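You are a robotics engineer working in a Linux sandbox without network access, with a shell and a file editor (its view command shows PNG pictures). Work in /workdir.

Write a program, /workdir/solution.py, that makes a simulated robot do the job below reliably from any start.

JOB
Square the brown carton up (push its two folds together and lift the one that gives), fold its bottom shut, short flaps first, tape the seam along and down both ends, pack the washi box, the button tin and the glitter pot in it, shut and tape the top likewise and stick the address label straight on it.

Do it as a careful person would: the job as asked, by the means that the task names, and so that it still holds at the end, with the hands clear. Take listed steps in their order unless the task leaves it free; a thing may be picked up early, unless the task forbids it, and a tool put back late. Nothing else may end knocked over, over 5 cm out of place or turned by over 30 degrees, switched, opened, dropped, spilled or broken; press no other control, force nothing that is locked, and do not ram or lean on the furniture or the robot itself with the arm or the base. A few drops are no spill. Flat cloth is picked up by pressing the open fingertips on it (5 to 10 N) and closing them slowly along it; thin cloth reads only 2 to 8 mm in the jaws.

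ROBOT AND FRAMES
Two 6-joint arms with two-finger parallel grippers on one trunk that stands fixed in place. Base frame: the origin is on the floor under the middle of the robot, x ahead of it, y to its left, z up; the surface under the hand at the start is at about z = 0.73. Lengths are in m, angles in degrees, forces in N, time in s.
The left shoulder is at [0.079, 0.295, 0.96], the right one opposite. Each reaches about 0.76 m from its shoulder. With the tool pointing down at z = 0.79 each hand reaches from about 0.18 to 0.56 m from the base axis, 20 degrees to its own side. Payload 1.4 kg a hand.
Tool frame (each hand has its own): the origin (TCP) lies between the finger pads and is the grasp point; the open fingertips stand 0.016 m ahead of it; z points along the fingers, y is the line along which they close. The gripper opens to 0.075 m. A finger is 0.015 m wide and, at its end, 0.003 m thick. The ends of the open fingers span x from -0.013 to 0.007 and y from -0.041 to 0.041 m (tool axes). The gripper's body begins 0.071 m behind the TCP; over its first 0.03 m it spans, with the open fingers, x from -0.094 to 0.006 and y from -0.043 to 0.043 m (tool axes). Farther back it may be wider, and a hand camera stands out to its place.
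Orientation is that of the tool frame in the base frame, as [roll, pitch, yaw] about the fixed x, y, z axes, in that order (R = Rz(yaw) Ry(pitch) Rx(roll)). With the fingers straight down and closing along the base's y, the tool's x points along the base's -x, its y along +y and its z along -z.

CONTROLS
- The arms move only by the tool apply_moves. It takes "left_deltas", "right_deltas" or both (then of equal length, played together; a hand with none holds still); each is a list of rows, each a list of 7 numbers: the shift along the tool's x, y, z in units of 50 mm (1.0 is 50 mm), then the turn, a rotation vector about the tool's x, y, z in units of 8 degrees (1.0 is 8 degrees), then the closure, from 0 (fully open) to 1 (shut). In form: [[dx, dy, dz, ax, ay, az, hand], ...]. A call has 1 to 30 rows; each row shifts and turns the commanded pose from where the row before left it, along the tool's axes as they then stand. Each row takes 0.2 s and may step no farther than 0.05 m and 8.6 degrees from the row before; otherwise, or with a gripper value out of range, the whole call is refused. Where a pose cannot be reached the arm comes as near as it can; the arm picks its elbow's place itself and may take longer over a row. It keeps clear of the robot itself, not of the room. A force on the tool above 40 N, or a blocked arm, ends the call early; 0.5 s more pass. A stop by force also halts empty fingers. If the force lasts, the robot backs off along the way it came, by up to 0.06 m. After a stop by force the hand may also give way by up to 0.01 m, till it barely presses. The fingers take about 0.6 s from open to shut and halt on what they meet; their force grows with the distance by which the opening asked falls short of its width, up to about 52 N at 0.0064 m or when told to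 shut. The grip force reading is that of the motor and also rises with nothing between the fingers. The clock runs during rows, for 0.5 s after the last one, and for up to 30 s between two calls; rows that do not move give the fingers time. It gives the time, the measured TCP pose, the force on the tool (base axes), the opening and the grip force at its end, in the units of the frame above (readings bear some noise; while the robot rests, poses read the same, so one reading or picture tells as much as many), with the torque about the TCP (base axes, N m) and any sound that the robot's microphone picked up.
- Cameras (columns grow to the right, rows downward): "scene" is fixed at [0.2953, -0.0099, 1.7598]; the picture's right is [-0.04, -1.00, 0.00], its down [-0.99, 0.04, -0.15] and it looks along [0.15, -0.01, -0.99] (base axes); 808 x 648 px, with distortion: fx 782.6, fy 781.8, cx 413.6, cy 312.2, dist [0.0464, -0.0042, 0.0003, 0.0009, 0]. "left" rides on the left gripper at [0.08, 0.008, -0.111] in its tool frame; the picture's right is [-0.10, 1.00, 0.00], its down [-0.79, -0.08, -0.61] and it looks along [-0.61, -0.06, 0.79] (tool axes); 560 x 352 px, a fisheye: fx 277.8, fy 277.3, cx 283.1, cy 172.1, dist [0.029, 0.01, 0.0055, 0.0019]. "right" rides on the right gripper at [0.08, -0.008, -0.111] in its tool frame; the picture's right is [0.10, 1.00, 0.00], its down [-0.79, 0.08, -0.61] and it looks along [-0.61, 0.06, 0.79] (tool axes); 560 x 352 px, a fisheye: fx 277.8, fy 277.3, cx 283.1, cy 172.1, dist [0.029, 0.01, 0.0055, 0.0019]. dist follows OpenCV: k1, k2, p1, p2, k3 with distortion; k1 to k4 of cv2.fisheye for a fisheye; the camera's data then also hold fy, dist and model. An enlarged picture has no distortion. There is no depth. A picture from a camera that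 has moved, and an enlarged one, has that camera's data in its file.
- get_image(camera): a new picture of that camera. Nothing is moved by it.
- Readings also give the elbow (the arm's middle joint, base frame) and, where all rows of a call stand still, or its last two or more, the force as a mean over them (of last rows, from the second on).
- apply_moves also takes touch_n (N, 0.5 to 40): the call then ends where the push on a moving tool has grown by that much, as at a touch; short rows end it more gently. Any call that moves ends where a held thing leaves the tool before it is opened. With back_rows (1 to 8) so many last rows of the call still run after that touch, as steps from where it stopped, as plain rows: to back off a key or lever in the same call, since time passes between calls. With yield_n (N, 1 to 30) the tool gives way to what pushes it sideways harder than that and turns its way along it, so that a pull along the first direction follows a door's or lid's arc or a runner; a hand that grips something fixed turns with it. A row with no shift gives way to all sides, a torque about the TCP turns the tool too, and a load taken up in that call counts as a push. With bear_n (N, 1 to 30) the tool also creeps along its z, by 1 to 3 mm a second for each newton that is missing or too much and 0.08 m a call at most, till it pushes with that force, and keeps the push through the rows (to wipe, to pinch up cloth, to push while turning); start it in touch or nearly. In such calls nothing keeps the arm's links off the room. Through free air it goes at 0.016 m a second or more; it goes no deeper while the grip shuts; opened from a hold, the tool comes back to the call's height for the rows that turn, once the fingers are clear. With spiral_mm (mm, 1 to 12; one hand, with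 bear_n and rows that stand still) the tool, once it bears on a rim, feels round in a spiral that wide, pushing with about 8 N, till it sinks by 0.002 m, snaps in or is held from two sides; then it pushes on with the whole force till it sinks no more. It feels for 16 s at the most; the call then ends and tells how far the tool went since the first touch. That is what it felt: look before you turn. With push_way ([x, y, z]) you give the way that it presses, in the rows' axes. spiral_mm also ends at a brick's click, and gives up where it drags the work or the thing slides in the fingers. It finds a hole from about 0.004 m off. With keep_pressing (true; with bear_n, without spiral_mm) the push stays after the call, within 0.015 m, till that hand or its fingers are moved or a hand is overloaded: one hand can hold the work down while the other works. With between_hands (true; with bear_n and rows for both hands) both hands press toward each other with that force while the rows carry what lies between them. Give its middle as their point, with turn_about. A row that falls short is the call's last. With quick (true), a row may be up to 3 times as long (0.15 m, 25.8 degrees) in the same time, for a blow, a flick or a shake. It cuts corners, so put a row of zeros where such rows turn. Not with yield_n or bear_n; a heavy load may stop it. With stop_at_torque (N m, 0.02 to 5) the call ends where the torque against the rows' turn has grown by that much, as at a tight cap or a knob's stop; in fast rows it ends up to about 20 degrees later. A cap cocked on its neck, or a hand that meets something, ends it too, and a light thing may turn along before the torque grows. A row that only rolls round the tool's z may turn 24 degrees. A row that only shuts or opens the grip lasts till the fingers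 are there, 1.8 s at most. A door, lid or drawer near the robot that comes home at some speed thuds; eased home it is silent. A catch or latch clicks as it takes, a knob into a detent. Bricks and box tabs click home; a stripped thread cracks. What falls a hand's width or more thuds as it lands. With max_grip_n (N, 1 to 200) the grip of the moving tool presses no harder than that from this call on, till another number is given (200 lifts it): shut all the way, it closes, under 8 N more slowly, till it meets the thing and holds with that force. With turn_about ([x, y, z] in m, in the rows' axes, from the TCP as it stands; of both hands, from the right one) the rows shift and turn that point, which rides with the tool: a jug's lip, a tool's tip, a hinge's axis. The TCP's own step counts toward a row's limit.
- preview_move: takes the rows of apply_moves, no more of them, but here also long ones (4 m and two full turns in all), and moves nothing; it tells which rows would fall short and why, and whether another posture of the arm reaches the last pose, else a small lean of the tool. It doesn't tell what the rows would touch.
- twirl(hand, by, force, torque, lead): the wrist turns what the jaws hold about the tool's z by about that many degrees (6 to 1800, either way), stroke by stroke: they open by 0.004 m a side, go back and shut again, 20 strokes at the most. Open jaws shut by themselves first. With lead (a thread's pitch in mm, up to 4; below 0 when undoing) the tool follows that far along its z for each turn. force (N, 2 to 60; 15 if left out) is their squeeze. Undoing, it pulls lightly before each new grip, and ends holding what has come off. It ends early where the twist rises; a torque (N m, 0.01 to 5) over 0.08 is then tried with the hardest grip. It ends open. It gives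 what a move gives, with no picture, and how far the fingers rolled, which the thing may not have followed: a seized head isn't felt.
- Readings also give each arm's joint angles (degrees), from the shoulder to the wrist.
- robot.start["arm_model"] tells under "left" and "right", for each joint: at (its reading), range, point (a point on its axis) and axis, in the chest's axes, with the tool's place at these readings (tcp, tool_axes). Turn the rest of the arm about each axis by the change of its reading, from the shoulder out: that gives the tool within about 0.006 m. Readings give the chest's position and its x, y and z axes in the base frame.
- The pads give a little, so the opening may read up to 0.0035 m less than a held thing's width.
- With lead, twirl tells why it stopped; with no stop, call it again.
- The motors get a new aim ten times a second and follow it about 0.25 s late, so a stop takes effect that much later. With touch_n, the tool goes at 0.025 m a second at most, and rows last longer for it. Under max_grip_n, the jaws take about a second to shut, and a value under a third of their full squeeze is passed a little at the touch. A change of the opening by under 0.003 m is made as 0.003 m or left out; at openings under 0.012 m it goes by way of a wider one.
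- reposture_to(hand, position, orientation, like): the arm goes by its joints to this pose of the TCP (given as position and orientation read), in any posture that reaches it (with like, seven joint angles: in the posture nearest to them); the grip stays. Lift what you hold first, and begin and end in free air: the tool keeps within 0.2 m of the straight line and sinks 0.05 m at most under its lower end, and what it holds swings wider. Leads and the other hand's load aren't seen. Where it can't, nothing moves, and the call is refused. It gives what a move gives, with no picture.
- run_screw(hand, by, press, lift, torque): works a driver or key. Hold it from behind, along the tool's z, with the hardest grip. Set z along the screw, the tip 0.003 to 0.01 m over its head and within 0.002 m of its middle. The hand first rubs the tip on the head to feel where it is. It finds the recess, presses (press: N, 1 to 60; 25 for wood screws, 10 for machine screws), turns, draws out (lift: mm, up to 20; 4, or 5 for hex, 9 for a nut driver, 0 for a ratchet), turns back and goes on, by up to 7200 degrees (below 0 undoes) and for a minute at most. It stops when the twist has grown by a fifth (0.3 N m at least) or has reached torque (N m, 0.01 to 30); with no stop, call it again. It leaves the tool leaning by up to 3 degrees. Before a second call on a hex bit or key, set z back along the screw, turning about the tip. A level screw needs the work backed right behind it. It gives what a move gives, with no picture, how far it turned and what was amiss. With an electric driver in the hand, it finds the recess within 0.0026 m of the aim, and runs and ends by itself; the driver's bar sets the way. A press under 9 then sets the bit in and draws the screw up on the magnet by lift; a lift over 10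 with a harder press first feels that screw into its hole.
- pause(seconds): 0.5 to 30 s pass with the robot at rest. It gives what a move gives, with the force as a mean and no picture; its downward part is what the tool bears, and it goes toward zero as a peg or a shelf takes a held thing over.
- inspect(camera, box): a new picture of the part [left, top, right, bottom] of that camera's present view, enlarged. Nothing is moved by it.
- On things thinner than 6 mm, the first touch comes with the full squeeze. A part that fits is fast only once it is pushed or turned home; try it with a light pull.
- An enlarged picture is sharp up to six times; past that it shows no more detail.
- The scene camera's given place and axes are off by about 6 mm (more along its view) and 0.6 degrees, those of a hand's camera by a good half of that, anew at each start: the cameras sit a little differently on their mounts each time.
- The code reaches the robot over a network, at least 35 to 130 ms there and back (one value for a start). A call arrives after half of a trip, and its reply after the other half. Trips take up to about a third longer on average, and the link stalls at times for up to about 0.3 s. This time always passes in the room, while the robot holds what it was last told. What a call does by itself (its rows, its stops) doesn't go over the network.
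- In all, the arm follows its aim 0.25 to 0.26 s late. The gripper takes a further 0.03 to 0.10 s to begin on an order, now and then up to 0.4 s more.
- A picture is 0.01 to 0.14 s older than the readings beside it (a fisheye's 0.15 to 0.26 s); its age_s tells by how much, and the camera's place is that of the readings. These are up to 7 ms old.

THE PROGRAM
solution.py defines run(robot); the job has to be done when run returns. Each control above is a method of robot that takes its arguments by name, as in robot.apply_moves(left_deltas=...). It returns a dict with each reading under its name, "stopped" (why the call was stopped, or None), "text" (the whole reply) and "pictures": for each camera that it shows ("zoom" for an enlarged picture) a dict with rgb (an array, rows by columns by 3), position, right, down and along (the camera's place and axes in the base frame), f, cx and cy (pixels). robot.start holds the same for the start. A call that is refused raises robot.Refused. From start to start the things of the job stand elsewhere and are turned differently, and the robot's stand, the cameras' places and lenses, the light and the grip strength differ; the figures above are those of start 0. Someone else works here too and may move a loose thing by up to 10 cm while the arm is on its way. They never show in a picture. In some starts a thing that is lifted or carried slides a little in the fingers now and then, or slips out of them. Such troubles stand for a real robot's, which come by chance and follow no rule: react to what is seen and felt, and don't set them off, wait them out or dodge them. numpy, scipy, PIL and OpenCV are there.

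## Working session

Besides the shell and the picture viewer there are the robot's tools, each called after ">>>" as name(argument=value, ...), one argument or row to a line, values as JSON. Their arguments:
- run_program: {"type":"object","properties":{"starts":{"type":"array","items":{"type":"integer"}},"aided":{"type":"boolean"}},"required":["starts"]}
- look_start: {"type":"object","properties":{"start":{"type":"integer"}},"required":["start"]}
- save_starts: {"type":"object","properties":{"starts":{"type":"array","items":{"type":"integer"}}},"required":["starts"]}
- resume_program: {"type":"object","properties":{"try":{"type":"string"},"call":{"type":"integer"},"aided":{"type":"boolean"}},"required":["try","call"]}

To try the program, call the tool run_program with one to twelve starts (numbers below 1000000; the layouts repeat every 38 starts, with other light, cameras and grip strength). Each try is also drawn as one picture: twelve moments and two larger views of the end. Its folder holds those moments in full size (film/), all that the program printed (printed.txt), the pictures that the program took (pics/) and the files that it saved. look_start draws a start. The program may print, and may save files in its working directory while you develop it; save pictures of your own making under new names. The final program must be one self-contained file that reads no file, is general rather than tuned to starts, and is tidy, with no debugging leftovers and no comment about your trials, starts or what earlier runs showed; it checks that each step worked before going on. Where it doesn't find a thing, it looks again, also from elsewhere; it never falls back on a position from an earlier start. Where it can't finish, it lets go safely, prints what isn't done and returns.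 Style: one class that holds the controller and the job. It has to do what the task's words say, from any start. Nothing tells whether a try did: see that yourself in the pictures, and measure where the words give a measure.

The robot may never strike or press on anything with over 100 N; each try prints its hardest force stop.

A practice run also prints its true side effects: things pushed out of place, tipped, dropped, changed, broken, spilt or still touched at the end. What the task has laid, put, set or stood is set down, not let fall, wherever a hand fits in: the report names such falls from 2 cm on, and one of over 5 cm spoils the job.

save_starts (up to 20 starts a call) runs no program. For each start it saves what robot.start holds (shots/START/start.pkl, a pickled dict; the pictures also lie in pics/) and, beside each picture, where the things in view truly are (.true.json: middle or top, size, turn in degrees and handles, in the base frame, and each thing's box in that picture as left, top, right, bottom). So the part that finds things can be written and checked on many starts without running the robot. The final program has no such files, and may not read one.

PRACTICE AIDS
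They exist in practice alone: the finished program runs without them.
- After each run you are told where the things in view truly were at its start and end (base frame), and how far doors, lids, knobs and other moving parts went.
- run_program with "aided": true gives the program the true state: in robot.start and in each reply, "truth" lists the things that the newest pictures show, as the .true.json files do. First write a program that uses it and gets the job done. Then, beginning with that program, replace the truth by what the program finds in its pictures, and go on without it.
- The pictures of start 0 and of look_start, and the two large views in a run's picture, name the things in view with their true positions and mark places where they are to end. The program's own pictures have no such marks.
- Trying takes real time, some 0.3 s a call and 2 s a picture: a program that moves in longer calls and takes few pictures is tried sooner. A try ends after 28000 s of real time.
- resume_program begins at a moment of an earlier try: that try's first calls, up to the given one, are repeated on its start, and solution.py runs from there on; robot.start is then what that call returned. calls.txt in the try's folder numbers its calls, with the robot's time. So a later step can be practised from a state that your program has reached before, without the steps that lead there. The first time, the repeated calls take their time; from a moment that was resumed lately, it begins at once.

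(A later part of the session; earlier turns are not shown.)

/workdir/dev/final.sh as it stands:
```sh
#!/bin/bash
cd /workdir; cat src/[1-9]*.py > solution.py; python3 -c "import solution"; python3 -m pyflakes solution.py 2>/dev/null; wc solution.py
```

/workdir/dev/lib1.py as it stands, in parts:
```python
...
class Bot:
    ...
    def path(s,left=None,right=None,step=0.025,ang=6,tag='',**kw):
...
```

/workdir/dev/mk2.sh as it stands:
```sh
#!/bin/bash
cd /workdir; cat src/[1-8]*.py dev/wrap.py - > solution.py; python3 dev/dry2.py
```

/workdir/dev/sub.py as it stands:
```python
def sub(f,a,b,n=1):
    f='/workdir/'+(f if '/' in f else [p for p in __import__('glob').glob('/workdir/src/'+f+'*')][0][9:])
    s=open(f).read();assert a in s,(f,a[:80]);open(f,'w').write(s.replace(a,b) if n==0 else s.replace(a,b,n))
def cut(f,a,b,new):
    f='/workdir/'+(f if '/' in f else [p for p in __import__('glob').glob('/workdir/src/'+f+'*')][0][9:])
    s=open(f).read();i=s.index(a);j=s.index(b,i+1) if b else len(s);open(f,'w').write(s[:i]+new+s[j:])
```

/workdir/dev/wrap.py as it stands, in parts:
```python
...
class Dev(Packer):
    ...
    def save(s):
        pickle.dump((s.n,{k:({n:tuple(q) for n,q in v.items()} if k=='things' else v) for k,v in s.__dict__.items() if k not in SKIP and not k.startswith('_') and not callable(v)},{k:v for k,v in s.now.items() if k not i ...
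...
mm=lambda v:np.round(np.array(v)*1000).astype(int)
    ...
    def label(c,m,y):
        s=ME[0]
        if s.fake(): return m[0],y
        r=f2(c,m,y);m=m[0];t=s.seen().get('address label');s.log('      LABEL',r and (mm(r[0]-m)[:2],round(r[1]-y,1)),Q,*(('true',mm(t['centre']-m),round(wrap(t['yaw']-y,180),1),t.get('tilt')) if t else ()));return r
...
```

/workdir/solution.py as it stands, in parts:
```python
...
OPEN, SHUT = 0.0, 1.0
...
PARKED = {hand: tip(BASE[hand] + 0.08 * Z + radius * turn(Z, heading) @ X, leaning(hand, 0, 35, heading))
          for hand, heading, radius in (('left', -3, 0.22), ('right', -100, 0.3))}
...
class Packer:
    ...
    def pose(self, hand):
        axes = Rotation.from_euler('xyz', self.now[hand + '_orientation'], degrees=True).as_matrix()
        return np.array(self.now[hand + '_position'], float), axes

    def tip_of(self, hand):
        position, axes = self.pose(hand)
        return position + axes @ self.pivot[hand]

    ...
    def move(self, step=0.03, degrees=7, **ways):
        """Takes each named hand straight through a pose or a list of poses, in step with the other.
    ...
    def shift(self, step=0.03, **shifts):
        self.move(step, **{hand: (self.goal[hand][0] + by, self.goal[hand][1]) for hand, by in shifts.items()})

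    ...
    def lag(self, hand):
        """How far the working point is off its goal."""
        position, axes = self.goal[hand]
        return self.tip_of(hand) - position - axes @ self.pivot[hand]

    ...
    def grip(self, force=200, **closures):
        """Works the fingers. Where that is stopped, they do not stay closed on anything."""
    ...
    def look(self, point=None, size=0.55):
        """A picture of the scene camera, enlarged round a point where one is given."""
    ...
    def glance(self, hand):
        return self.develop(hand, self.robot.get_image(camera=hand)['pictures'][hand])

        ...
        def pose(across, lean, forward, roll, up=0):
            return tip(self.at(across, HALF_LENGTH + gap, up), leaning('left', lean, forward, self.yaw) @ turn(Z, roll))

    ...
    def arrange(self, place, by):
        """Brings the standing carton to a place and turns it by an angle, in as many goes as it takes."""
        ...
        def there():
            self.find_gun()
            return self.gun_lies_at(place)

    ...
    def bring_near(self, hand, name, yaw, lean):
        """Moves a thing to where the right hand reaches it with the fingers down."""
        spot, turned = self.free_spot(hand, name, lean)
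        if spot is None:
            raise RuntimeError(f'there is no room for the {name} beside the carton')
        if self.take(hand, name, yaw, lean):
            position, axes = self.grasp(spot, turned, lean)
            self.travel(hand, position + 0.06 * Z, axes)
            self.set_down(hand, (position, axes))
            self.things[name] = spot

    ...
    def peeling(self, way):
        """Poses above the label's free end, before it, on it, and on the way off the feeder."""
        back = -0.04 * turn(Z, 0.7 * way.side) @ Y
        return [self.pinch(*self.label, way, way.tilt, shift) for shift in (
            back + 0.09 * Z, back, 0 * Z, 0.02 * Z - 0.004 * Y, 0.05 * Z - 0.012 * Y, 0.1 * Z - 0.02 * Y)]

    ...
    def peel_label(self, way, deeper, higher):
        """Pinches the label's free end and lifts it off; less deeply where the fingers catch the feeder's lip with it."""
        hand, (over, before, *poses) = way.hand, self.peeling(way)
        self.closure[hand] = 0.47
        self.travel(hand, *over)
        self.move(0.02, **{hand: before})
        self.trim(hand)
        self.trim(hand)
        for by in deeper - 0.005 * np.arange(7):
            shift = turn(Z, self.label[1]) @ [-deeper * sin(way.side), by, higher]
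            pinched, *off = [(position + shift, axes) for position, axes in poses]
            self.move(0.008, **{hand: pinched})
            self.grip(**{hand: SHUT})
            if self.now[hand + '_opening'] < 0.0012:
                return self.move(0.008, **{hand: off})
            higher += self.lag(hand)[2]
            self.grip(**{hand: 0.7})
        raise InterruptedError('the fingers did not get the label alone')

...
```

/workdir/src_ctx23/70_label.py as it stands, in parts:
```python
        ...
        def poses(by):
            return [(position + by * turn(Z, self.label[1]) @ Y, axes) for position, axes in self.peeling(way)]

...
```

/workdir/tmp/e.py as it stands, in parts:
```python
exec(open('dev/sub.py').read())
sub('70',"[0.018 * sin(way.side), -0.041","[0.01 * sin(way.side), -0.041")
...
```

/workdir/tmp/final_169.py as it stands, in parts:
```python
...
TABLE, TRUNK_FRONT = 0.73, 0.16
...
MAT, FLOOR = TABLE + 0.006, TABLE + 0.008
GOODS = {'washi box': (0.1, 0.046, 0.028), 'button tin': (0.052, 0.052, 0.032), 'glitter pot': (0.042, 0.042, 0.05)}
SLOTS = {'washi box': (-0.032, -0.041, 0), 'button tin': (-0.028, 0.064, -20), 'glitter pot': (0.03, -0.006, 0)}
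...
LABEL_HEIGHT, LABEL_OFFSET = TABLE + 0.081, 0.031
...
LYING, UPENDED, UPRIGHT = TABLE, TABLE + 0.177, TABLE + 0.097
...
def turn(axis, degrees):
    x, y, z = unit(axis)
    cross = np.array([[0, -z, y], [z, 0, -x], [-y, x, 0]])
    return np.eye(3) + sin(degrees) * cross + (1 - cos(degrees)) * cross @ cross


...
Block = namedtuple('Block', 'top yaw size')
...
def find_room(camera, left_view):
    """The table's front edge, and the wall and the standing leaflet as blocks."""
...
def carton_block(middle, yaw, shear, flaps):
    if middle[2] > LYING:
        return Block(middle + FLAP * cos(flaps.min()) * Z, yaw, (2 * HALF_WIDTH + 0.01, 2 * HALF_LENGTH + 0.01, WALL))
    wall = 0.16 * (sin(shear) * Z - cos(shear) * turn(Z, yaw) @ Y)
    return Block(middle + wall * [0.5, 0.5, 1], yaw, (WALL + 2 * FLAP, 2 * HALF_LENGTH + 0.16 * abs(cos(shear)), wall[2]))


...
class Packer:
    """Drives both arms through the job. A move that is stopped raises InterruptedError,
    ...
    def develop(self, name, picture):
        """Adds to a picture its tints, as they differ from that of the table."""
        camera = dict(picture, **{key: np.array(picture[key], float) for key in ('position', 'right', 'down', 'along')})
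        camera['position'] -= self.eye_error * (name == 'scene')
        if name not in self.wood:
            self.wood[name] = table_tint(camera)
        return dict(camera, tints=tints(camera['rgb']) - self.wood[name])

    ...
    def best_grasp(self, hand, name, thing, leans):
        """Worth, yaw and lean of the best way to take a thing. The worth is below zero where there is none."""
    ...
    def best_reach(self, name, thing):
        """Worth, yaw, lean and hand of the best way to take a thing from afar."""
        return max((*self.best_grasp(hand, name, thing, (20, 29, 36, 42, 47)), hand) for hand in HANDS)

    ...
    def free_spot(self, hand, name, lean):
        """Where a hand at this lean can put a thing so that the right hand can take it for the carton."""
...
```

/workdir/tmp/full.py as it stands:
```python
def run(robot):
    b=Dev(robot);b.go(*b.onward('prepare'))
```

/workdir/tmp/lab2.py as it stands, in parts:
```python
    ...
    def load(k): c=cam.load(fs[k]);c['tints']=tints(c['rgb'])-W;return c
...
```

View /workdir/tmp/n.png

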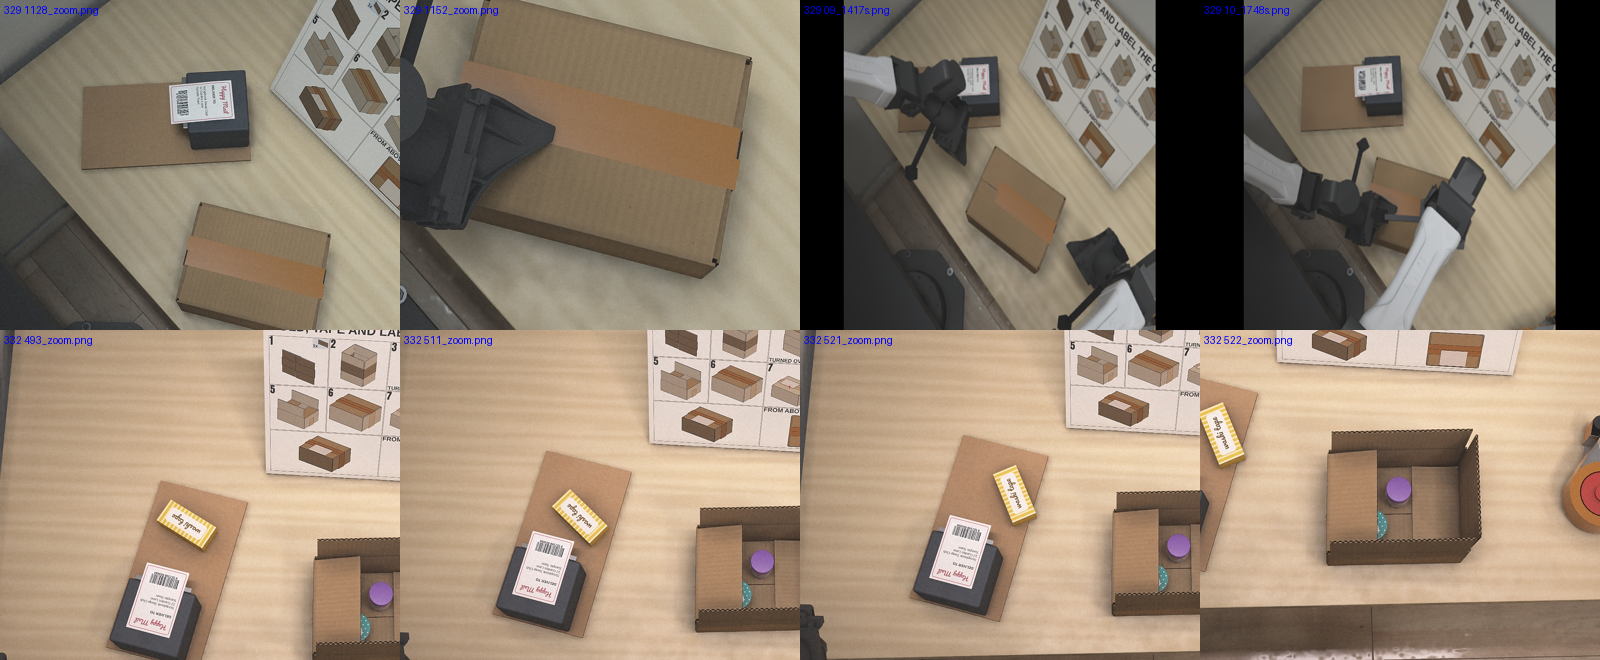

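```bash
cd /workdir; export OMP_NUM_THREADS=1; awk '$1>=845 && $1<=965 {printf "%s:%s:%s ", $1,$2,substr($4,1,1) $5 $6 $7}' runs/169_start329/calls.txt; echo; ls runs/169_start329 runs/169_start329/film; cat > tmp/fs.py <<'E'
import sys,json,glob;sys.path.insert(0,'dev');import cam
exec(open('tmp/final_169.py').read())
def setup(run):
    b=Packer.__new__(Packer);b.wood={};b.eye_error=np.zeros(3);b.things={'trunk': Block(0.855 * Z, 0, (2 * TRUNK_FRONT, 0.94, 1))}
    l=b.develop('left',cam.load(run+'/pics/000_left.png'));c=b.develop('scene',cam.load(sorted(glob.glob(run+'/pics/00[1-9]_scene.png'))[0]))
    b.edge,b.things['wall'],b.things['leaflet']=find_room(c,l);return b
b=setup('runs/169_start332');b.place=np.array([.44,-.2,TABLE]);print(b.edge,b.things['leaflet'])
b.label=np.array([.464,.155,LABEL_HEIGHT]),74;b.things['feeder']=Block(b.label[0]+0.014*turn(Z,74)@Y,74,(0.12,0.142,0.075))
n='washi box';t=b.things[n]=Block(np.array([.582,.071,MAT+GOODS[n][2]]),22,GOODS[n])
for y in(-.217,-.24,-.26,-.29):
    b.things['carton']=carton_block(np.array([.445,y,UPRIGHT]),0,90,np.zeros(4))
    w,yaw,lean,hand=r=b.best_reach(n,t);s=b.free_spot(hand,n,lean);print(y,r,s,s[0] and b.best_grasp('right',n,s[0],[SLOTS[n][2]]))
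E
python3 tmp/fs.py; grep -n "def turn_over" -A32 src/40_carton.py | cut -d- -f2-; grep -n "def arrange" -A22 src/40_carton.py | cut -d- -f2-;  grep -n "def slide(" -A25 src/40_carton.py | cut -d- -f2-
```

```text
845:1517.9:a 846:1518.9:a 847:1519.9:a 848:1520.9:a 849:1523.1:a 850:1524.7:a 851:1526.3:a 852:1527.9:a 853:1530.5:a 854:1533.0:a 855:1538.4:a 856:1539.2:a 857:1541.0:a 858:1542.6:a 859:1543.8:a 860:1545.2:a 861:1546.6:a 862:1549.6:a 863:1549.7:i 864:1556.0:a 865:1557.2:a 866:1558.2:p 867:1558.3:g 868:1564.0:a 869:1564.1:i 870:1569.0:a 871:1570.2:a 872:1571.1:a 873:1572.5:a 874:1574.7:a 875:1575.9:a 876:1580.5:a 877:1580.6:i 878:1581.2:i 879:1585.3:a 880:1586.9:a 881:1587.9:a 882:1588.7:a 883:1590.2:a 884:1591.2:a 885:1592.2:a 886:1593.6:a 887:1594.6:a 888:1598.0:a 889:1600.2:a 890:1601.6:a 891:1602.4:a 892:1603.6:a 893:1603.7:i 894:1604.5:a 895:1604.6:i 896:1606.1:a 897:1606.2:i 898:1607.0:a 899:1608.0:a 900:1608.1:i 901:1613.0:a 902:1613.8:a 903:1614.6:a 904:1616.6:a 905:1617.4:a 906:1618.2:a 907:1619.1:a 908:1620.9:a 909:1622.1:a 910:1626.3:a 911:1627.3:a 912:1634.0:a 913:1640.6:a 914:1647.2:a 915:1653.8:a 916:1660.4:a 917:1663.6:a 918:1664.8:a 919:1670.2:a 920:1670.3:i 921:1671.0:i 922:1677.8:a 923:1678.8:p 924:1678.9:g 925:1685.4:a 926:1691.5:a 927:1692.6:p 928:1692.6:g 929:1698.7:a 930:1705.4:a 931:1706.2:a 932:1707.3:p 933:1707.4:g 934:1714.1:a 935:1714.9:a 936:1715.0:i 937:1715.2:i 938:1716.2:i 939:1720.2:a 940:1721.8:a 941:1722.6:a 942:1723.3:a 943:1725.1:a 944:1726.3:a 945:1727.7:a 946:1729.3:a 947:1730.3:a 948:1733.7:a 949:1736.1:a 950:1737.5:a 951:1738.3:a 952:1739.5:a 953:1739.6:i 954:1740.4:a 955:1740.5:i 956:1742.0:a 957:1742.1:i 958:1742.9:a 959:1743.9:a 960:1744.0:i 961:1748.5:a 962:1749.3:a 963:1750.2:a 964:1752.2:a 965:1753.0:a 
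runs/169_start329:
calls.txt
film
film.png
pics
printed.txt
solution.py

runs/169_start329/film:
00_0s.png
01_49s.png
02_99s.png
03_192s.png
04_314s.png
05_483s.png
06_704s.png
07_879s.png
08_1091s.png
09_1417s.png
10_1748s.png
11_2123s.png
0.28800000000000014 Block(top=array([ 0.81937799, -0.23866184,  1.00999999]), yaw=np.float32(-4.4412417), size=(0.22, 0.42, 0.28))
-0.217 (np.float64(10.654326669591887), 22, 29, 'left') (None, None) None
-0.24 (np.float64(10.654326669591887), 22, 29, 'left') (Block(top=array([ 0.39 , -0.045,  0.758]), yaw=0, size=(0.1, 0.046, 0.028)), 0) (20.0, 0, 0)
-0.26 (np.float64(10.654326669591887), 22, 29, 'left') (Block(top=array([ 0.39 , -0.045,  0.758]), yaw=-30, size=(0.1, 0.046, 0.028)), -30) (20.0, -30, 0)
-0.29 (np.float64(10.654326669591887), 22, 29, 'left') (Block(top=array([ 0.39 , -0.085,  0.758]), yaw=0, size=(0.1, 0.046, 0.028)), 0) (20.0, 0, 0)
196:    def turn_over(self, offset):
        """Lifts the carton between the fingertips, off its middle, so that its bottom swings down, and rolls it onto the table.

        Where no tape shows on top, an earlier go has left the carton on its side."""
        def held(ahead, height, reach=HALF_LENGTH, force=12):
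            return self.clasp(landing + ahead * X + height * Z, 0, reach, force)

        upended = self.taped_share(self.find_carton(UPENDED), 0.015, 1.8 * HALF_LENGTH) > 0.5
        axle = self.at(-offset, 0, -0.087) if upended else self.at(0.003, 0, -0.1)
        landing = np.array([self.place[0], -0.34, TABLE])
        self.closure.update(left=SHUT, right=SHUT)
        self.swing(**self.clasp(axle + 0.135 * Z, self.yaw, HALF_LENGTH + 0.05))
        self.move(**self.clasp(axle, self.yaw, HALF_LENGTH + 0.03))
        self.trim(*HANDS)
        self.through([self.clasp(axle + up * Z, self.yaw, HALF_LENGTH, force) for up, force in ((0, 0), (0, 12), (0.085, 12))], 0.008)
        self.through([held(-0.08, 0.175), held(-0.085, 0.153)], 0.012)
        self.wait(1.5)
        self.through([held(-0.045, 0.131), held(-0.005, 0.106), held(0.018, 0.082), held(0.018, 0.082, force=0)], 0.008)
        self.expect_carton(landing)
        self.through([held(0.018, 0.084, HALF_LENGTH + 0.035, 0), held(0.018, 0.21, HALF_LENGTH + 0.05, 0)])

    def slide(self, place, by):
        """Takes the standing carton between the fingertips, draws it to a place and turns it.

        Returns the angle by which it was turned, which the reach of the arms may keep below the one asked."""
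        grip = wrap(self.yaw + np.clip(by, -16, 16), 90) - np.clip(by, -16, 16)
        half = HALF_LENGTH if abs(wrap(grip - self.yaw, 180)) < 45 else HALF_WIDTH
        by = np.clip(grip + by, -48, 48) - grip
        middle, clear = self.middle - 0.032 * Z, 0.069 + 0.045 * cos(self.flaps.min())
        way = (place - middle) * [1, 1, 0]
        self.closure.update(left=SHUT, right=SHUT)
        self.swing(**self.clasp(middle + clear * Z, grip, half + 0.035))
        self.move(**self.clasp(middle, grip, half + 0.028))
237:    def arrange(self, place, by):
        """Brings the standing carton to a place and turns it by an angle, in as many goes as it takes."""
        for _ in range(10):
            if abs(by) < 8 and np.linalg.norm((self.middle - place)[:2]) < 0.022:
                return
            before, asked = self.yaw, 0
            with self.recovering():
                asked = self.slide(place, by)
            self.find_carton()
            by -= asked + wrap(self.yaw - before - asked, 180)
        raise RuntimeError('the carton could not be brought into place')

    def at(self, across, along, up):
        """A point given from the middle of the carton's rim, or of its lower wall while it lies."""
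        return self.middle + turn(Z, self.yaw) @ [across, along, up]

    def spread_long_flaps(self, reach):
        """Bends the long flaps a little outward, so that the short ones pass between them."""
        def station(across, up):
            return {'left': self.touching('left', self.at(-across, 0.03, up), leaning('left', 38, 0, self.yaw)),
                    'right': self.touching('right', self.at(across, 0.03, up), leaning('right', 30, 25, self.yaw))}

        self.closure.update(left=SHUT, right=SHUT)
217:    def slide(self, place, by):
        """Takes the standing carton between the fingertips, draws it to a place and turns it.

        Returns the angle by which it was turned, which the reach of the arms may keep below the one asked."""
        grip = wrap(self.yaw + np.clip(by, -16, 16), 90) - np.clip(by, -16, 16)
        half = HALF_LENGTH if abs(wrap(grip - self.yaw, 180)) < 45 else HALF_WIDTH
        by = np.clip(grip + by, -48, 48) - grip
        middle, clear = self.middle - 0.032 * Z, 0.069 + 0.045 * cos(self.flaps.min())
        way = (place - middle) * [1, 1, 0]
        self.closure.update(left=SHUT, right=SHUT)
        self.swing(**self.clasp(middle + clear * Z, grip, half + 0.035))
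        self.move(**self.clasp(middle, grip, half + 0.028))
        self.trim(*HANDS)
        self.move(0.012, **self.clasp(middle, grip, half - 0.01))
        self.through([self.clasp(middle + way * part, grip + by * part, half - 0.01) for part in np.linspace(0.2, 1, 5)]
                     + [self.clasp(middle + way, grip + by, half + 0.025)], 0.012)
        self.expect_carton(place)
        self.move(**self.clasp(middle + way + clear * Z, grip + by, half + 0.03))
        return by

    def arrange(self, place, by):
        """Brings the standing carton to a place and turns it by an angle, in as many goes as it takes."""
        for _ in range(10):
            if abs(by) < 8 and np.linalg.norm((self.middle - place)[:2]) < 0.022:
                return
            before, asked = self.yaw, 0
```

```bash
cd /workdir; export OMP_NUM_THREADS=1; cp -r src src_169; python3 - <<'E'
exec(open('dev/sub.py').read())
sub('60','''        """Moves a thing to where the right hand reaches it with the fingers down."""
        spot, turned = self.free_spot(hand, name, lean)
''','''        """Moves a thing to where the right hand reaches it with the fingers down, and the carton aside if it stands there."""
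        spot, turned = self.free_spot(hand, name, lean)
        if spot is None:
            self.arrange(self.packing_place(), -self.yaw)
            spot, turned = self.free_spot(hand, name, lean)
''')
sub('40','landing = np.array([self.place[0], -0.34, TABLE])','landing = self.packing_place()')
sub('40','    def turn_over(self, offset):','''    def packing_place(self):
        return np.array([self.place[0], -0.34, TABLE])

    def turn_over(self, offset):''')
E
cat > tmp/peel.py <<'E'
def run(robot):
    from PIL import Image
    b=Dev(robot);b.closure.update(left=.47,right=SHUT);b.aim['right']=b.goal['right']=PARKED['right']
    c=b.look();b.eye=dict(c,rgb=None,tints=None,size=np.array(c['rgb'].shape[1::-1]));I=[]
    def tell(k):
        z=b.look(b.tip_of('left'),0.2);g=b.glance('left');t=b.truth['address label'];f=turn(Z,t['yaw']);p,R=b.pose('left')
        print(k,t['centre'],t['yaw'],'tip',mm((b.tip_of('left')-t['centre'])@f),'z',R[:,2]@f,'y',R[:,1]@f,'F',np.round(b.now['left_contact_force']@f),b.now['left_opening'])
        I.append(np.vstack([cv2.resize(z['rgb'],(380,320)),cv2.resize(g['rgb'][60:300,140:425],(380,320))]))
    tell('in');b.grip(left=SHUT);tell('shut');b.grip(left=.7);f=turn(Z,b.truth['address label']['yaw'])
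    b.shift(0.008,left=-0.005*f@Y);b.grip(left=SHUT);tell('shut2')
    b.grip(left=.7);b.shift(0.008,left=-0.005*f@Y);b.grip(left=SHUT);tell('shut3')
    b.shift(0.008,left=0.02*Z-0.004*f@Y);tell('up')
    Image.fromarray(np.hstack(I)).save('probe.png')
E
cat src/[1-8]*.py dev/wrap.py tmp/peel.py > solution.py; python3 -c "import solution"
```

```text
(no output)
```

>>> resume_program(
  try="169_start329",
  call=883,
  aided=true,
)

```text
start 329: the program ran to its end; ended at 1599 s after 19 calls; force stops 1, the hardest at 40 N; side effects: swap label is still touched; picture: runs/170_start329/film.png
truly, at the start (base frame, m): washi box middle [0.419, 0.287, 0.75], turned -134.0 degrees; brown carton inside top [0.489, -0.111, 0.813], turned -98.0 degrees; button tin middle [0.513, 0.266, 0.752], turned -121.0 degrees; glitter pot middle [0.454, 0.198, 0.761], turned -131.0 degrees; address label middle [0.572, 0.155, 0.811], turned -131.0 degrees; brown carton front bottom flap middle [0.442, -0.104, 0.732], turned to 0.0 degrees (shut 90.0, open 0.0); brown carton left bottom flap middle [0.45, -0.075, 0.738], turned to 0.0 degrees (shut 90.0, open 0.0); brown carton back bottom flap middle [0.421, -0.263, 0.741], turned to 0.0 degrees (shut 90.0, open 0.0); card mat middle [0.517, 0.202, 0.733], turned -131.0 degrees; brown carton left wall middle [0.535, -0.086, 0.738], turned to 2.0 degrees (shut 90.0, open 0.0); brown carton back wall middle [0.509, -0.275, 0.741], turned to 178.0 degrees (shut 90.0, open 0.0); label feeder middle [0.591, 0.138, 0.773], turned -131.0 degrees; brown carton left top flap middle [0.619, -0.098, 0.738], turned to 0.0 degrees (shut 90.0, open 0.0); brown carton front top flap middle [0.618, -0.129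, 0.732], turned to 0.0 degrees (shut 90.0, open 0.0); brown carton back top flap middle [0.597, -0.287, 0.741], turned to 0.0 degrees (shut 90.0, open 0.0)
truly, at the end (base frame, m): brown carton middle [0.517, -0.094, 0.78], turned -58.0 degrees; address label middle [0.572, 0.155, 0.815], turned -131.0 degrees; card mat middle [0.517, 0.202, 0.733], turned -131.0 degrees; label feeder middle [0.592, 0.138, 0.773], turned -131.0 degrees; brown carton left wall middle [0.389, -0.045, 0.78], turned to 88.2 degrees (shut 90.0, open 0.0); brown carton left top flap middle [0.412, -0.079, 0.824], turned to 90.0 degrees (shut 90.0, open 0.0); brown carton front top flap middle [0.483, -0.116, 0.828], turned to 90.3 degrees (shut 90.0, open 0.0); brown carton back top flap middle [0.416, -0.163, 0.828], turned to 90.1 degrees (shut 90.0, open 0.0); brown carton right top flap middle [0.486, -0.2, 0.824], turned to 90.0 degrees (shut 90.0, open 0.0); brown carton back wall middle [0.381, -0.185, 0.78], turned to 91.8 degrees (shut 90.0, open 0.0); carton leaflet middle [0.82, -0.11, 0.863], turned -92.0 degrees; brown carton right wall middle [0.509, -0.234, 0.78], turned to 88.2 degrees (shut 90.0, open 0.0)
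truly, parts that move: brown carton front bottom flap turns from 90 (shut) to 0 (open) degrees: 0 at the start, -1.5 to 90.6 on the way, 90 at the end; brown carton left bottom flap turns from 90 (shut) to 0 (open) degrees: 0 at the start, 0 to 167.9 on the way, 89.7 at the end; brown carton back bottom flap turns from 90 (shut) to 0 (open) degrees: 0 at the start, -22.3 to 90.5 on the way, 90 at the end; brown carton left wall turns from 90 (shut) to 0 (open) degrees: 2 at the start, 2 to 135 on the way, 88.2 at the end; brown carton back wall turns from 90 (shut) to 0 (open) degrees: 178 at the start, 45 to 178 on the way, 91.8 at the end; brown carton left top flap turns from 90 (shut) to 0 (open) degrees: 0 at the start, -1.4 to 116.5 on the way, 90 at the end; brown carton front top flap turns from 90 (shut) to 0 (open) degrees: 0 at the start, -7.1 to 90.3 on the way, 90.3 at the end; brown carton back top flap turns from 90 (shut) to 0 (open) degrees: 0 at the start, -10.5 to 90.3 on the way, 90.1 at the end
in [0.576, 0.152, 0.825] -131.0 tip [  7 -43  -2] z [-0.001  0.952 -0.306] y [0.036 0.305 0.952] F [-0. -3.  4.] 0.04
shut [0.574, 0.153, 0.822] -131.0 tip [  5 -37  14] z [-0.002  0.965 -0.263] y [0.075 0.263 0.962] F [-2.  0.  0.] 0.0058
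shut2 [0.573, 0.154, 0.821] -131.0 tip [  4 -40  16] z [-0.01   0.965 -0.261] y [0.075 0.261 0.962] F [1. 1. 1.] 0.0044
shut3 [0.572, 0.155, 0.811] -131.0 tip [  6 -49  10] z [-0.003  0.949 -0.314] y [0.03  0.314 0.949] F [ 1. -0.  2.] 0.0
up [0.572, 0.155, 0.815] -131.0 tip [  6 -52  23] z [-0.005  0.949 -0.314] y [0.028 0.314 0.949] F [-2.  2. -5.] 0.0
```

```bash
cd /workdir; cp runs/170_start329/probe.png tmp/n.png; grep -A12 "label plan" runs/152_start253/log.txt | head -14 | cut -c1-120; echo; grep -E "peel" runs/15[45]_start253/log.txt | cut -d: -f2- | cut -c1-110; grep -n "def feeder_parts" -A8 src/1*.py | cut -d- -f3-;  grep -n "def trim" -A16 src/20*.py | cut -d- -f2-
```

```text
      label plan left 0 0 20 -1 [ 458 -150] [217.   1.  70.]
865 1536 slide:sw l [429 -14 897] e [-2  6 -4] [1 0 0] F [-5  2 -1] o 0 m 64 
865 1536 slide:sw r [ 520 -302  895] e [ 2 -2  3] [-1  0 -1] F [-2  2  1] o 0 m 36 
866 1537 slide:mo l [428 -24 803] e [-5  3 -1] [1 1 0] F [0 0 2] o 0 m 63 
866 1537 slide:mo r [ 513 -293  797] e [-2  1  2] [0 1 0] F [-1  0  2] o 0 m 43 
867 1538 slide:tr l [434 -27 804] e [1 0 0] [0 0 0] F [-3  2  2] o 0 m 63 
867 1538 slide:tr r [ 517 -294  794] e [ 1 -1 -1] [0 0 0] F [-4  2  1] o 0 m 43 
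868 1540 slide:mo l [445 -57 801] e [ 0  6 -3] [1 0 0] F [-5  8  4] o 0 m 60 
868 1540 slide:mo r [ 511 -265  790] e [ 6 -8 -5] [-2 -2  0] F [ 6 -6 -1] o 0 m 44 
      wall 88 B [90,90,90,90] T [89,89,53,53] [0.477,-0.15,0.738] -72.0 90
869 1542 slide:th l [375 -44 799] e [ 0 -1 -5] [0 0 0] F [ 3 -3 -3] o 0 m 42 
869 1542 slide:th r [ 546 -260  796] e [5 1 0] [ 0 -1 -1] F [-4  2  2] o 0 m 42 
      wall 88 B [90,90,90,90] T [89,89,53,53] [0.461,-0.137,0.738] -57.0 90
--

897 1591 peel_labe:mo l [506 201 804] e [-5  0 -7] [0 2 1] F [-1  1  3] o 40 m 14 
898 1592 peel_labe:tr l [512 201 812] e [2 1 1] [0 0 0] F [ 0 -1  0] o 40 m 13 
899 1593 peel_labe:tr l [512 201 813] e [1 0 2] [ 0 -1  0] F [ 0 -1 -2] o 40 m 13 
900 1594 peel_labe:mo l [544 175 822] e [ 4  0 11] [ 0 -3 -1] F [-7  3  5] o 40 m 15 
901 1596 peel_labe:gr l [549 173 836] e [ 9 -2 25] [ 0 -6 -1] F [-2  1  6] o 6 m 15 
902 1597 peel_labe:gr l [549 173 838] e [ 9 -2 27] [ 0 -7 -1] F [1 0 0] o 23 m 15  left hand out of reach, app
903 1598 peel_labe:mo l [543 176 828] e [ 7 -2 17] [ 0 -9 -1] F [ 2 -1  5] o 23 m 15 
904 1599 peel_labe:gr l [544 174 836] e [ 8 -4 25] [ -1 -10  -1] F [ 2 -1  6] o 5 m 15 
905 1600 peel_labe:gr l [543 175 829] e [ 6 -3 18] [ 0 -9 -2] F [0 1 3] o 23 m 15 
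906 1600 peel_labe:mo l [540 178 829] e [ 7 -4 18] [ 0 -9 -2] F [ 2 -2  2] o 23 m 14 
907 1601 peel_labe:gr l [540 176 837] e [ 8 -5 26] [ -1 -11  -2] F [ 4 -3  2] o 4 m 14 
908 1602 peel_labe:gr l [538 177 828] e [ 6 -5 17] [ 0 -9 -2] F [-1  0  5] o 23 m 14 
909 1603 peel_labe:mo l [532 182 822] e [ 3 -3 11] [ 0 -8 -2] F [ 1  0 -1] o 23 m 14 
910 1604 peel_labe:gr l [531 182 818] e [ 2 -3  7] [ 0 -7 -2] F [0 0 1] o 0 m 14 
911 1607 peel_labe:mo l [510 198 916] e [-3  0  5] [ 0 -7 -1] F [ 3 -1 -4] o 0 m 13 
953 1723 peel_labe:mo l [511 201 805] e [-2  2 -6] [0 2 1] F [-1  1  3] o 40 m 14 
954 1724 peel_labe:tr l [515 200 812] e [1 0 1] [0 0 0] F [-1  0  3] o 40 m 13 
955 1725 peel_labe:tr l [515 200 813] e [2 1 2] [ 0 -1  0] F [0 0 3] o 40 m 13 
956 1727 peel_labe:mo l [552 166 821] e [ 2 -2 10] [ 0 -3 -1] F [-2  1  4] o 40 m 15 
957 1728 peel_labe:gr l [557 166 836] e [ 8 -2 25] [ 0 -7 -1] F [-2  2  6] o 6 m 15 
958 1730 peel_labe:gr l [558 167 838] e [ 8 -1 27] [ 0 -7 -1] F [-2  1  3] o 23 m 15  left hand out of reach, 
959 1730 peel_labe:mo l [552 170 828] e [ 6 -1 17] [  0 -10  -1] F [ 1 -2  5] o 23 m 15 
960 1731 peel_labe:gr l [553 169 837] e [ 7 -3 26] [ -2 -11  -1] F [-1  0  3] o 5 m 15 
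961 1732 peel_labe:gr l [551 168 829] e [ 5 -3 18] [  0 -10  -1] F [1 0 2] o 23 m 15 
962 1733 peel_labe:mo l [548 171 829] e [ 6 -3 18] [  0 -10  -1] F [ 2 -2  0] o 23 m 15 
963 1734 peel_labe:gr l [549 170 837] e [ 7 -4 26] [ -1 -11  -1] F [ 0 -2  5] o 4 m 15 
964 1735 peel_labe:gr l [547 170 829] e [ 5 -4 18] [  0 -10  -1] F [1 1 3] o 23 m 15 
965 1736 peel_labe:mo l [544 173 829] e [ 6 -4 18] [  0 -10  -1] F [0 0 3] o 23 m 15 
966 1737 peel_labe:gr l [542 174 821] e [ 3 -3 10] [ 1 -8 -1] F [ 0 -1  3] o 0 m 15 
967 1740 peel_labe:mo l [518 188 914] e [-5 -3  3] [ 1 -8  0] F [ 3  0 -4] o 0 m 14 
1009 1856 peel_labe:mo l [521 195 806] e [-2  0 -5] [0 2 1] F [-2  0  2] o 40 m 14 
1010 1857 peel_labe:tr l [524 195 812] e [0 1 1] [0 0 0] F [-2  0  3] o 40 m 13 
1011 1858 peel_labe:tr l [524 194 812] e [1 0 1] [ 0 -1  0] F [-2  0  2] o 40 m 13 
1012 1860 peel_labe:mo l [567 157 821] e [ 2  0 10] [ 0 -3 -1] F [-11   5   8] o 41 m 16 
1013 1861 peel_labe:gr l [574 157 836] e [ 9  0 25] [ 0 -7 -1] F [-4  6  8] o 6 m 16 
1014 1862 peel_labe:gr l [575 158 838] e [10  1 27] [ 1 -7 -1] F [-1  1  2] o 23 m 16  left hand out of reach,
1015 1863 peel_labe:mo l [568 159 829] e [ 7 -2 18] [  0 -10  -1] F [2 0 5] o 23 m 15 
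1016 1864 peel_labe:gr l [570 158 837] e [ 8 -2 26] [ -2 -11   0] F [1 0 5] o 5 m 15 
1017 1865 peel_labe:gr l [567 159 829] e [ 6 -2 18] [  0 -10  -1] F [1 0 2] o 23 m 15 
1018 1866 peel_labe:mo l [565 161 829] e [ 7 -2 18] [  0 -10  -1] F [3 0 2] o 23 m 15 
1019 1867 peel_labe:gr l [565 160 837] e [ 8 -3 26] [ -2 -11  -1] F [ 4 -2  4] o 4 m 15 
1020 1868 peel_labe:gr l [563 161 830] e [ 5 -3 19] [  0 -10  -1] F [0 0 2] o 22 m 15 
1021 1869 peel_labe:mo l [560 164 829] e [ 6 -3 18] [  0 -11  -1] F [ 0 -2  1] o 22 m 15 
1022 1870 peel_labe:gr l [558 165 819] e [ 4 -2  8] [ 1 -8 -1] F [0 0 3] o 0 m 15 
1023 1873 peel_labe:mo l [533 180 915] e [-6 -1  4] [ 0 -8  0] F [ 3 -1 -3] o 0 m 14 
1065 1990 peel_labe:mo l [536 186 805] e [-2  2 -6] [0 2 1] F [-1  0  3] o 40 m 14 
1066 1990 peel_labe:tr l [539 184 812] e [0 0 1] [0 0 0] F [-1  0  1] o 40 m 14 
1067 1991 peel_labe:tr l [539 184 812] e [1 0 1] [0 0 0] F [-1  0  2] o 40 m 14 
1068 1993 peel_labe:mo l [577 149 822] e [ 3 -3 11] [ 0 -3 -1] F [-3  2  3] o 40 m 16 
1069 1994 peel_labe:gr l [583 150 837] e [ 9 -2 26] [ 0 -6 -1] F [-3  3  5] o 6 m 16 
1070 1995 peel_labe:gr l [583 150 838] e [ 9 -2 27] [ 0 -7 -1] F [-1  0  0] o 23 m 16  left hand out of reach,
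1071 1996 peel_labe:mo l [577 154 829] e [ 7 -2 18] [ 0 -9 -1] F [1 0 3] o 23 m 16 
1072 1997 peel_labe:gr l [578 153 837] e [ 8 -3 26] [ -2 -10  -1] F [ 3 -2  5] o 5 m 16 
1073 1998 peel_labe:gr l [575 152 830] e [ 5 -3 19] [-1 -9 -1] F [-1  0  3] o 22 m 16 
1074 1999 peel_labe:mo l [572 156 830] e [ 6 -3 19] [  0 -10  -1] F [ 3 -2  1] o 22 m 15 
1075 2000 peel_labe:gr l [573 154 838] e [ 6 -5 27] [ -2 -10  -1] F [ 0 -1  2] o 4 m 15 
1076 2001 peel_labe:gr l [571 155 829] e [ 4 -4 18] [ 0 -9 -1] F [-1  0  3] o 23 m 15 
1077 2002 peel_labe:mo l [568 159 826] e [ 5 -3 15] [ 0 -9 -1] F [ 0 -1  0] o 23 m 15 
1078 2003 peel_labe:gr l [565 161 819] e [ 3 -1  8] [ 0 -7 -1] F [-1 -1  0] o 0 m 15 
1079 2006 peel_labe:mo l [544 174 915] e [-4 -2  4] [ 0 -7 -1] F [ 3 -2 -3] o 0 m 14 
922 1647 peel_labe:mo l [545 175 860] e [ 35 -26  49] [ -6 -14  -2] F [-7  5 13] o 39 m 14 
923 1648 peel_labe:tr l [540 182 854] e [ 30 -19  43] [ -2 -12  -2] F [ 5 -5 10] o 39 m 10 
924 1649 peel_labe:tr l [538 184 849] e [ 28 -16  38] [ -1 -11  -4] F [ 4 -7 17] o 38 m 9 
925 1651 peel_labe:mo l [564 167 849] e [25 -8 38] [-1 -9 -1] F [-10   7  24] o 38 m 13 
926 1652 peel_labe:gr l [563 170 832] e [24 -5 21] [ 0 -6  0] F [-2  3 16] o 0 m 13 
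927 1655 peel_labe:mo l [502 204 847] e [-22  15 -64] [ 0 14  2] F [ 3 -1 -2] o 0 m 11 
977 1788 peel_labe:mo l [552 177 860] e [ 35 -24  49] [ -6 -14  -2] F [-6  3 11] o 39 m 13 
978 1789 peel_labe:tr l [544 184 854] e [ 28 -17  43] [ -2 -12  -3] F [ 6 -5 10] o 39 m 8 
979 1790 peel_labe:tr l [544 184 849] e [ 28 -16  38] [ -1 -11  -3] F [ 0 -5 21] o 38 m 9 
980 1791 peel_labe:mo l [577 161 850] e [24 -8 39] [-1 -8 -1] F [-9  7 24] o 38 m 14 
981 1792 peel_labe:gr l [575 164 833] e [22 -4 22] [-1 -5  1] F [ 0  3 15] o 0 m 14 
982 1796 peel_labe:mo l [517 195 850] e [-20  13 -61] [ 0 14  3] F [ 1 -1 -4] o 0 m 12 
1032 1928 peel_labe:mo l [560 174 860] e [ 36 -27  49] [ -6 -13  -2] F [-5  4 11] o 39 m 11 
1033 1929 peel_labe:tr l [552 184 854] e [ 28 -18  43] [ -2 -12  -3] F [ 5 -5 11] o 39 m 6 
1034 1930 peel_labe:tr l [551 186 849] e [ 27 -16  38] [  0 -11  -3] F [ 5 -8 18] o 38 m 6 
1035 1932 peel_labe:mo l [588 160 853] e [23 -2 32] [-1 -7  0] F [-5  5 19] o 39 m 12 
1036 1933 peel_labe:gr l [585 164 834] e [20  1 13] [ 0 -3  1] F [ 0  3 12] o 0 m 12 
1037 1936 peel_labe:mo l [528 193 862] e [-22  17 -59] [ 0 13  3] F [ 3 -1 -2] o 0 m 10 
1087 2068 peel_labe:mo l [563 174 860] e [ 35 -28  49] [ -6 -14  -3] F [-7  6 13] o 39 m 10 
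1088 2069 peel_labe:tr l [557 184 853] e [ 29 -18  42] [ -2 -12  -3] F [ 5 -5 11] o 39 m 5 
1089 2070 peel_labe:tr l [555 185 848] e [ 27 -17  37] [ -1 -11  -3] F [ 3 -7 20] o 38 m 6 
1090 2072 peel_labe:mo l [579 168 852] e [19 -4 23] [-1 -6 -1] F [-5  4 20] o 39 m 11 
1091 2073 peel_labe:gr l [576 172 834] e [16  1  5] [ 0 -2  1] F [ 1  0 12] o 0 m 11 
1092 2076 peel_labe:mo l [522 205 868] e [-23  20 -61] [ 0 14  3] F [ 3 -1 -2] o 0 m 8 
src/16_fit.py:222:def feeder_parts(middle, yaw):
    """The mat, the feeder and the label on it as blocks, given the middle of the label."""
    return [Block(np.r_[middle[:2], z] + ahead * turn(Z, yaw) @ Y, yaw, size) for ahead, z, size in (
        (-0.072, MAT, (0.17, 0.32, 0)), (0.026, LABEL_HEIGHT, (0.12, 0.118, 0.075)), (0, LABEL_HEIGHT, LABEL))]


def fit_feeder(camera, near):
    """Middle and yaw of the label on its feeder, or None."""
    def model(x, y, yaw):
117:    def trim(self, *hands):
        """Measures how far the soft arms hang off their goal in free air, and allows for it from here on."""
        for hand in hands:
            (position, axes), (wanted, facing), (droop, twist) = self.pose(hand), self.goal[hand], self.sag[hand]
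            self.sag[hand] = droop + 0.8 * (wanted - position), twist @ Rotation.from_rotvec(
                0.8 * turn_vector(facing @ axes.T), degrees=True).as_matrix()
        self.move(**{hand: self.goal[hand] for hand in hands})

    def urge(self, *hands):
        """Has the hands push harder, so that they make up their lag against something springy."""
        self.move(0.008, **{hand: (*self.goal[hand], self.push[hand] - 280 * self.lag(hand).clip(-0.018, 0.018)) for hand in hands})

    def bear_down(self, force, *hands):
        """Has the hands push down harder, step by step, till each is felt to bear with this force."""
        for _ in range(6):
            self.move(0.008, **{hand: (*self.goal[hand], self.push[hand] - 4 * Z)
                                for hand in hands if self.now[hand + '_contact_force'][2] < force})
```

View /workdir/tmp/n.png

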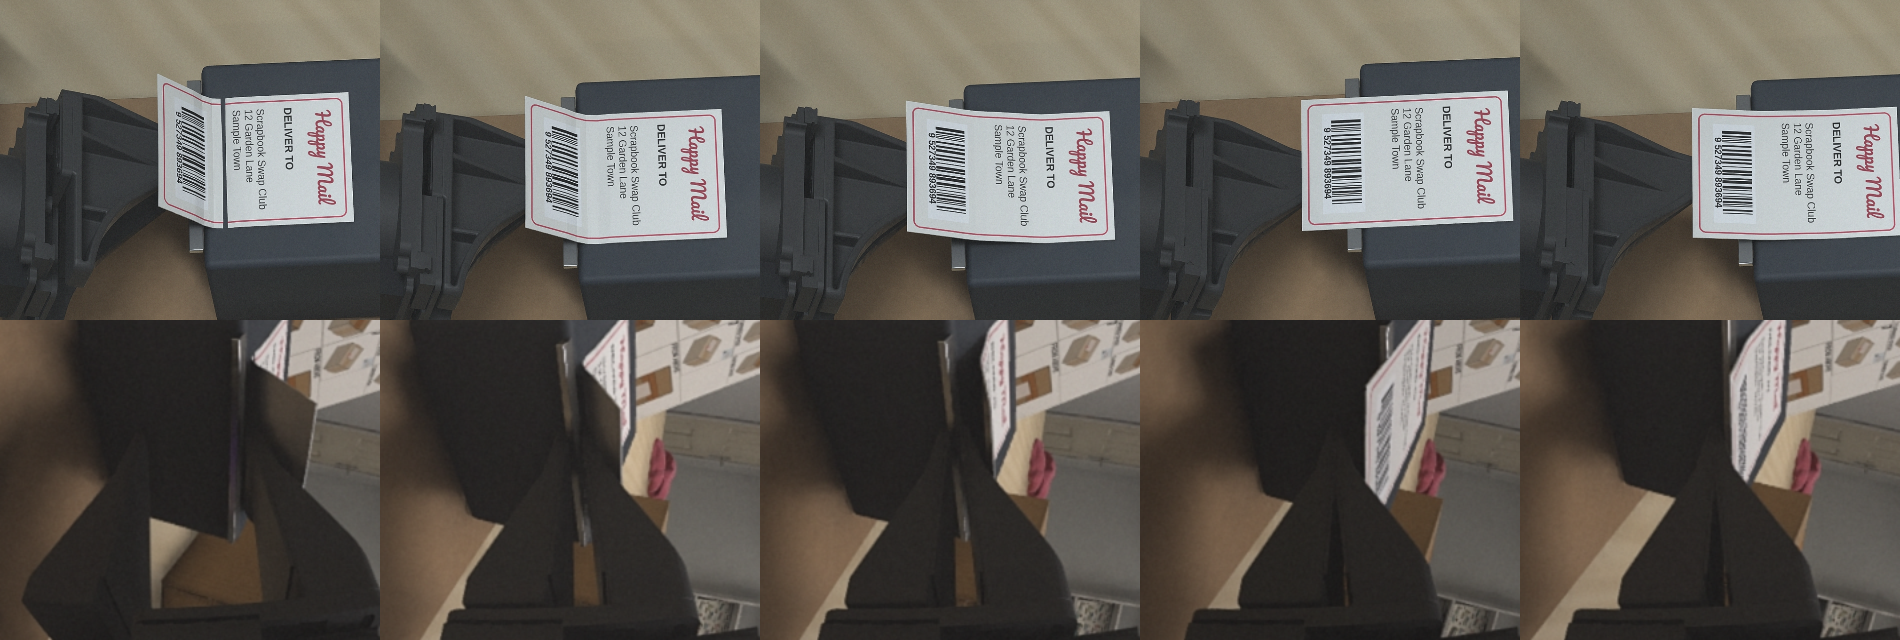

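```bash
cd /workdir; export OMP_NUM_THREADS=1; python3 - <<'E'
exec(open('dev/sub.py').read())
sub('70','''less deeply where the fingers catch the feeder's lip with it."""
        hand, (over, before, *poses) = way.hand, self.peeling(way)''','''less deeply where the fingers catch the feeder's lip with it.

        The lip also tells the true height. Where that is far off, a finger may be on the wrong side, so they go in anew."""
        hand, (over, *poses), rise = way.hand, self.peeling(way), higher''')
sub('70','self.move(0.02, **{hand: before})','self.move(0.02, **{hand: poses[0]})')
sub('70','''            pinched, *off = [(position + shift, axes) for position, axes in poses]
            self.move(0.008, **{hand: pinched})''','''            before, pinched, *off = [(position + shift, axes) for position, axes in poses]
            self.move(0.008, **{hand: [before, pinched] if abs(rise) > 0.009 else pinched})''')
sub('70','''            higher += self.lag(hand)[2]
''','''            rise = self.lag(hand)[2]
            higher += rise
''')
E
dev/mk2.sh < tmp/full.py 2>&1 | tail -2; dev/final.sh; cp solution.py tmp/final_171.py; diff tmp/final_169.py solution.py
```

```text
label left 0 0 20 -1 [ 470 -150] [215.   1.  70.]
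dry ok 472 calls 895 s
  2012  13313 109205 solution.py
1108a1109,1111
>     def packing_place(self):
>         return np.array([self.place[0], -0.34, TABLE])
> 
1118c1121
<         landing = np.array([self.place[0], -0.34, TABLE])
---
>         landing = self.packing_place()
1573c1576
<         """Moves a thing to where the right hand reaches it with the fingers down."""
---
>         """Moves a thing to where the right hand reaches it with the fingers down, and the carton aside if it stands there."""
1575a1579,1581
>             self.arrange(self.packing_place(), -self.yaw)
>             spot, turned = self.free_spot(hand, name, lean)
>         if spot is None:
1739,1740c1745,1748
<         """Pinches the label's free end and lifts it off; less deeply where the fingers catch the feeder's lip with it."""
<         hand, (over, before, *poses) = way.hand, self.peeling(way)
---
>         """Pinches the label's free end and lifts it off; less deeply where the fingers catch the feeder's lip with it.
> 
>         The lip also tells the true height. Where that is far off, a finger may be on the wrong side, so they go in anew."""
>         hand, (over, *poses), rise = way.hand, self.peeling(way), higher
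1743c1751
<         self.move(0.02, **{hand: before})
---
>         self.move(0.02, **{hand: poses[0]})
1748,1749c1756,1757
<             pinched, *off = [(position + shift, axes) for position, axes in poses]
<             self.move(0.008, **{hand: pinched})
---
>             before, pinched, *off = [(position + shift, axes) for position, axes in poses]
>             self.move(0.008, **{hand: [before, pinched] if abs(rise) > 0.009 else pinched})
1753c1761,1762
<             higher += self.lag(hand)[2]
---
>             rise = self.lag(hand)[2]
>             higher += rise
```

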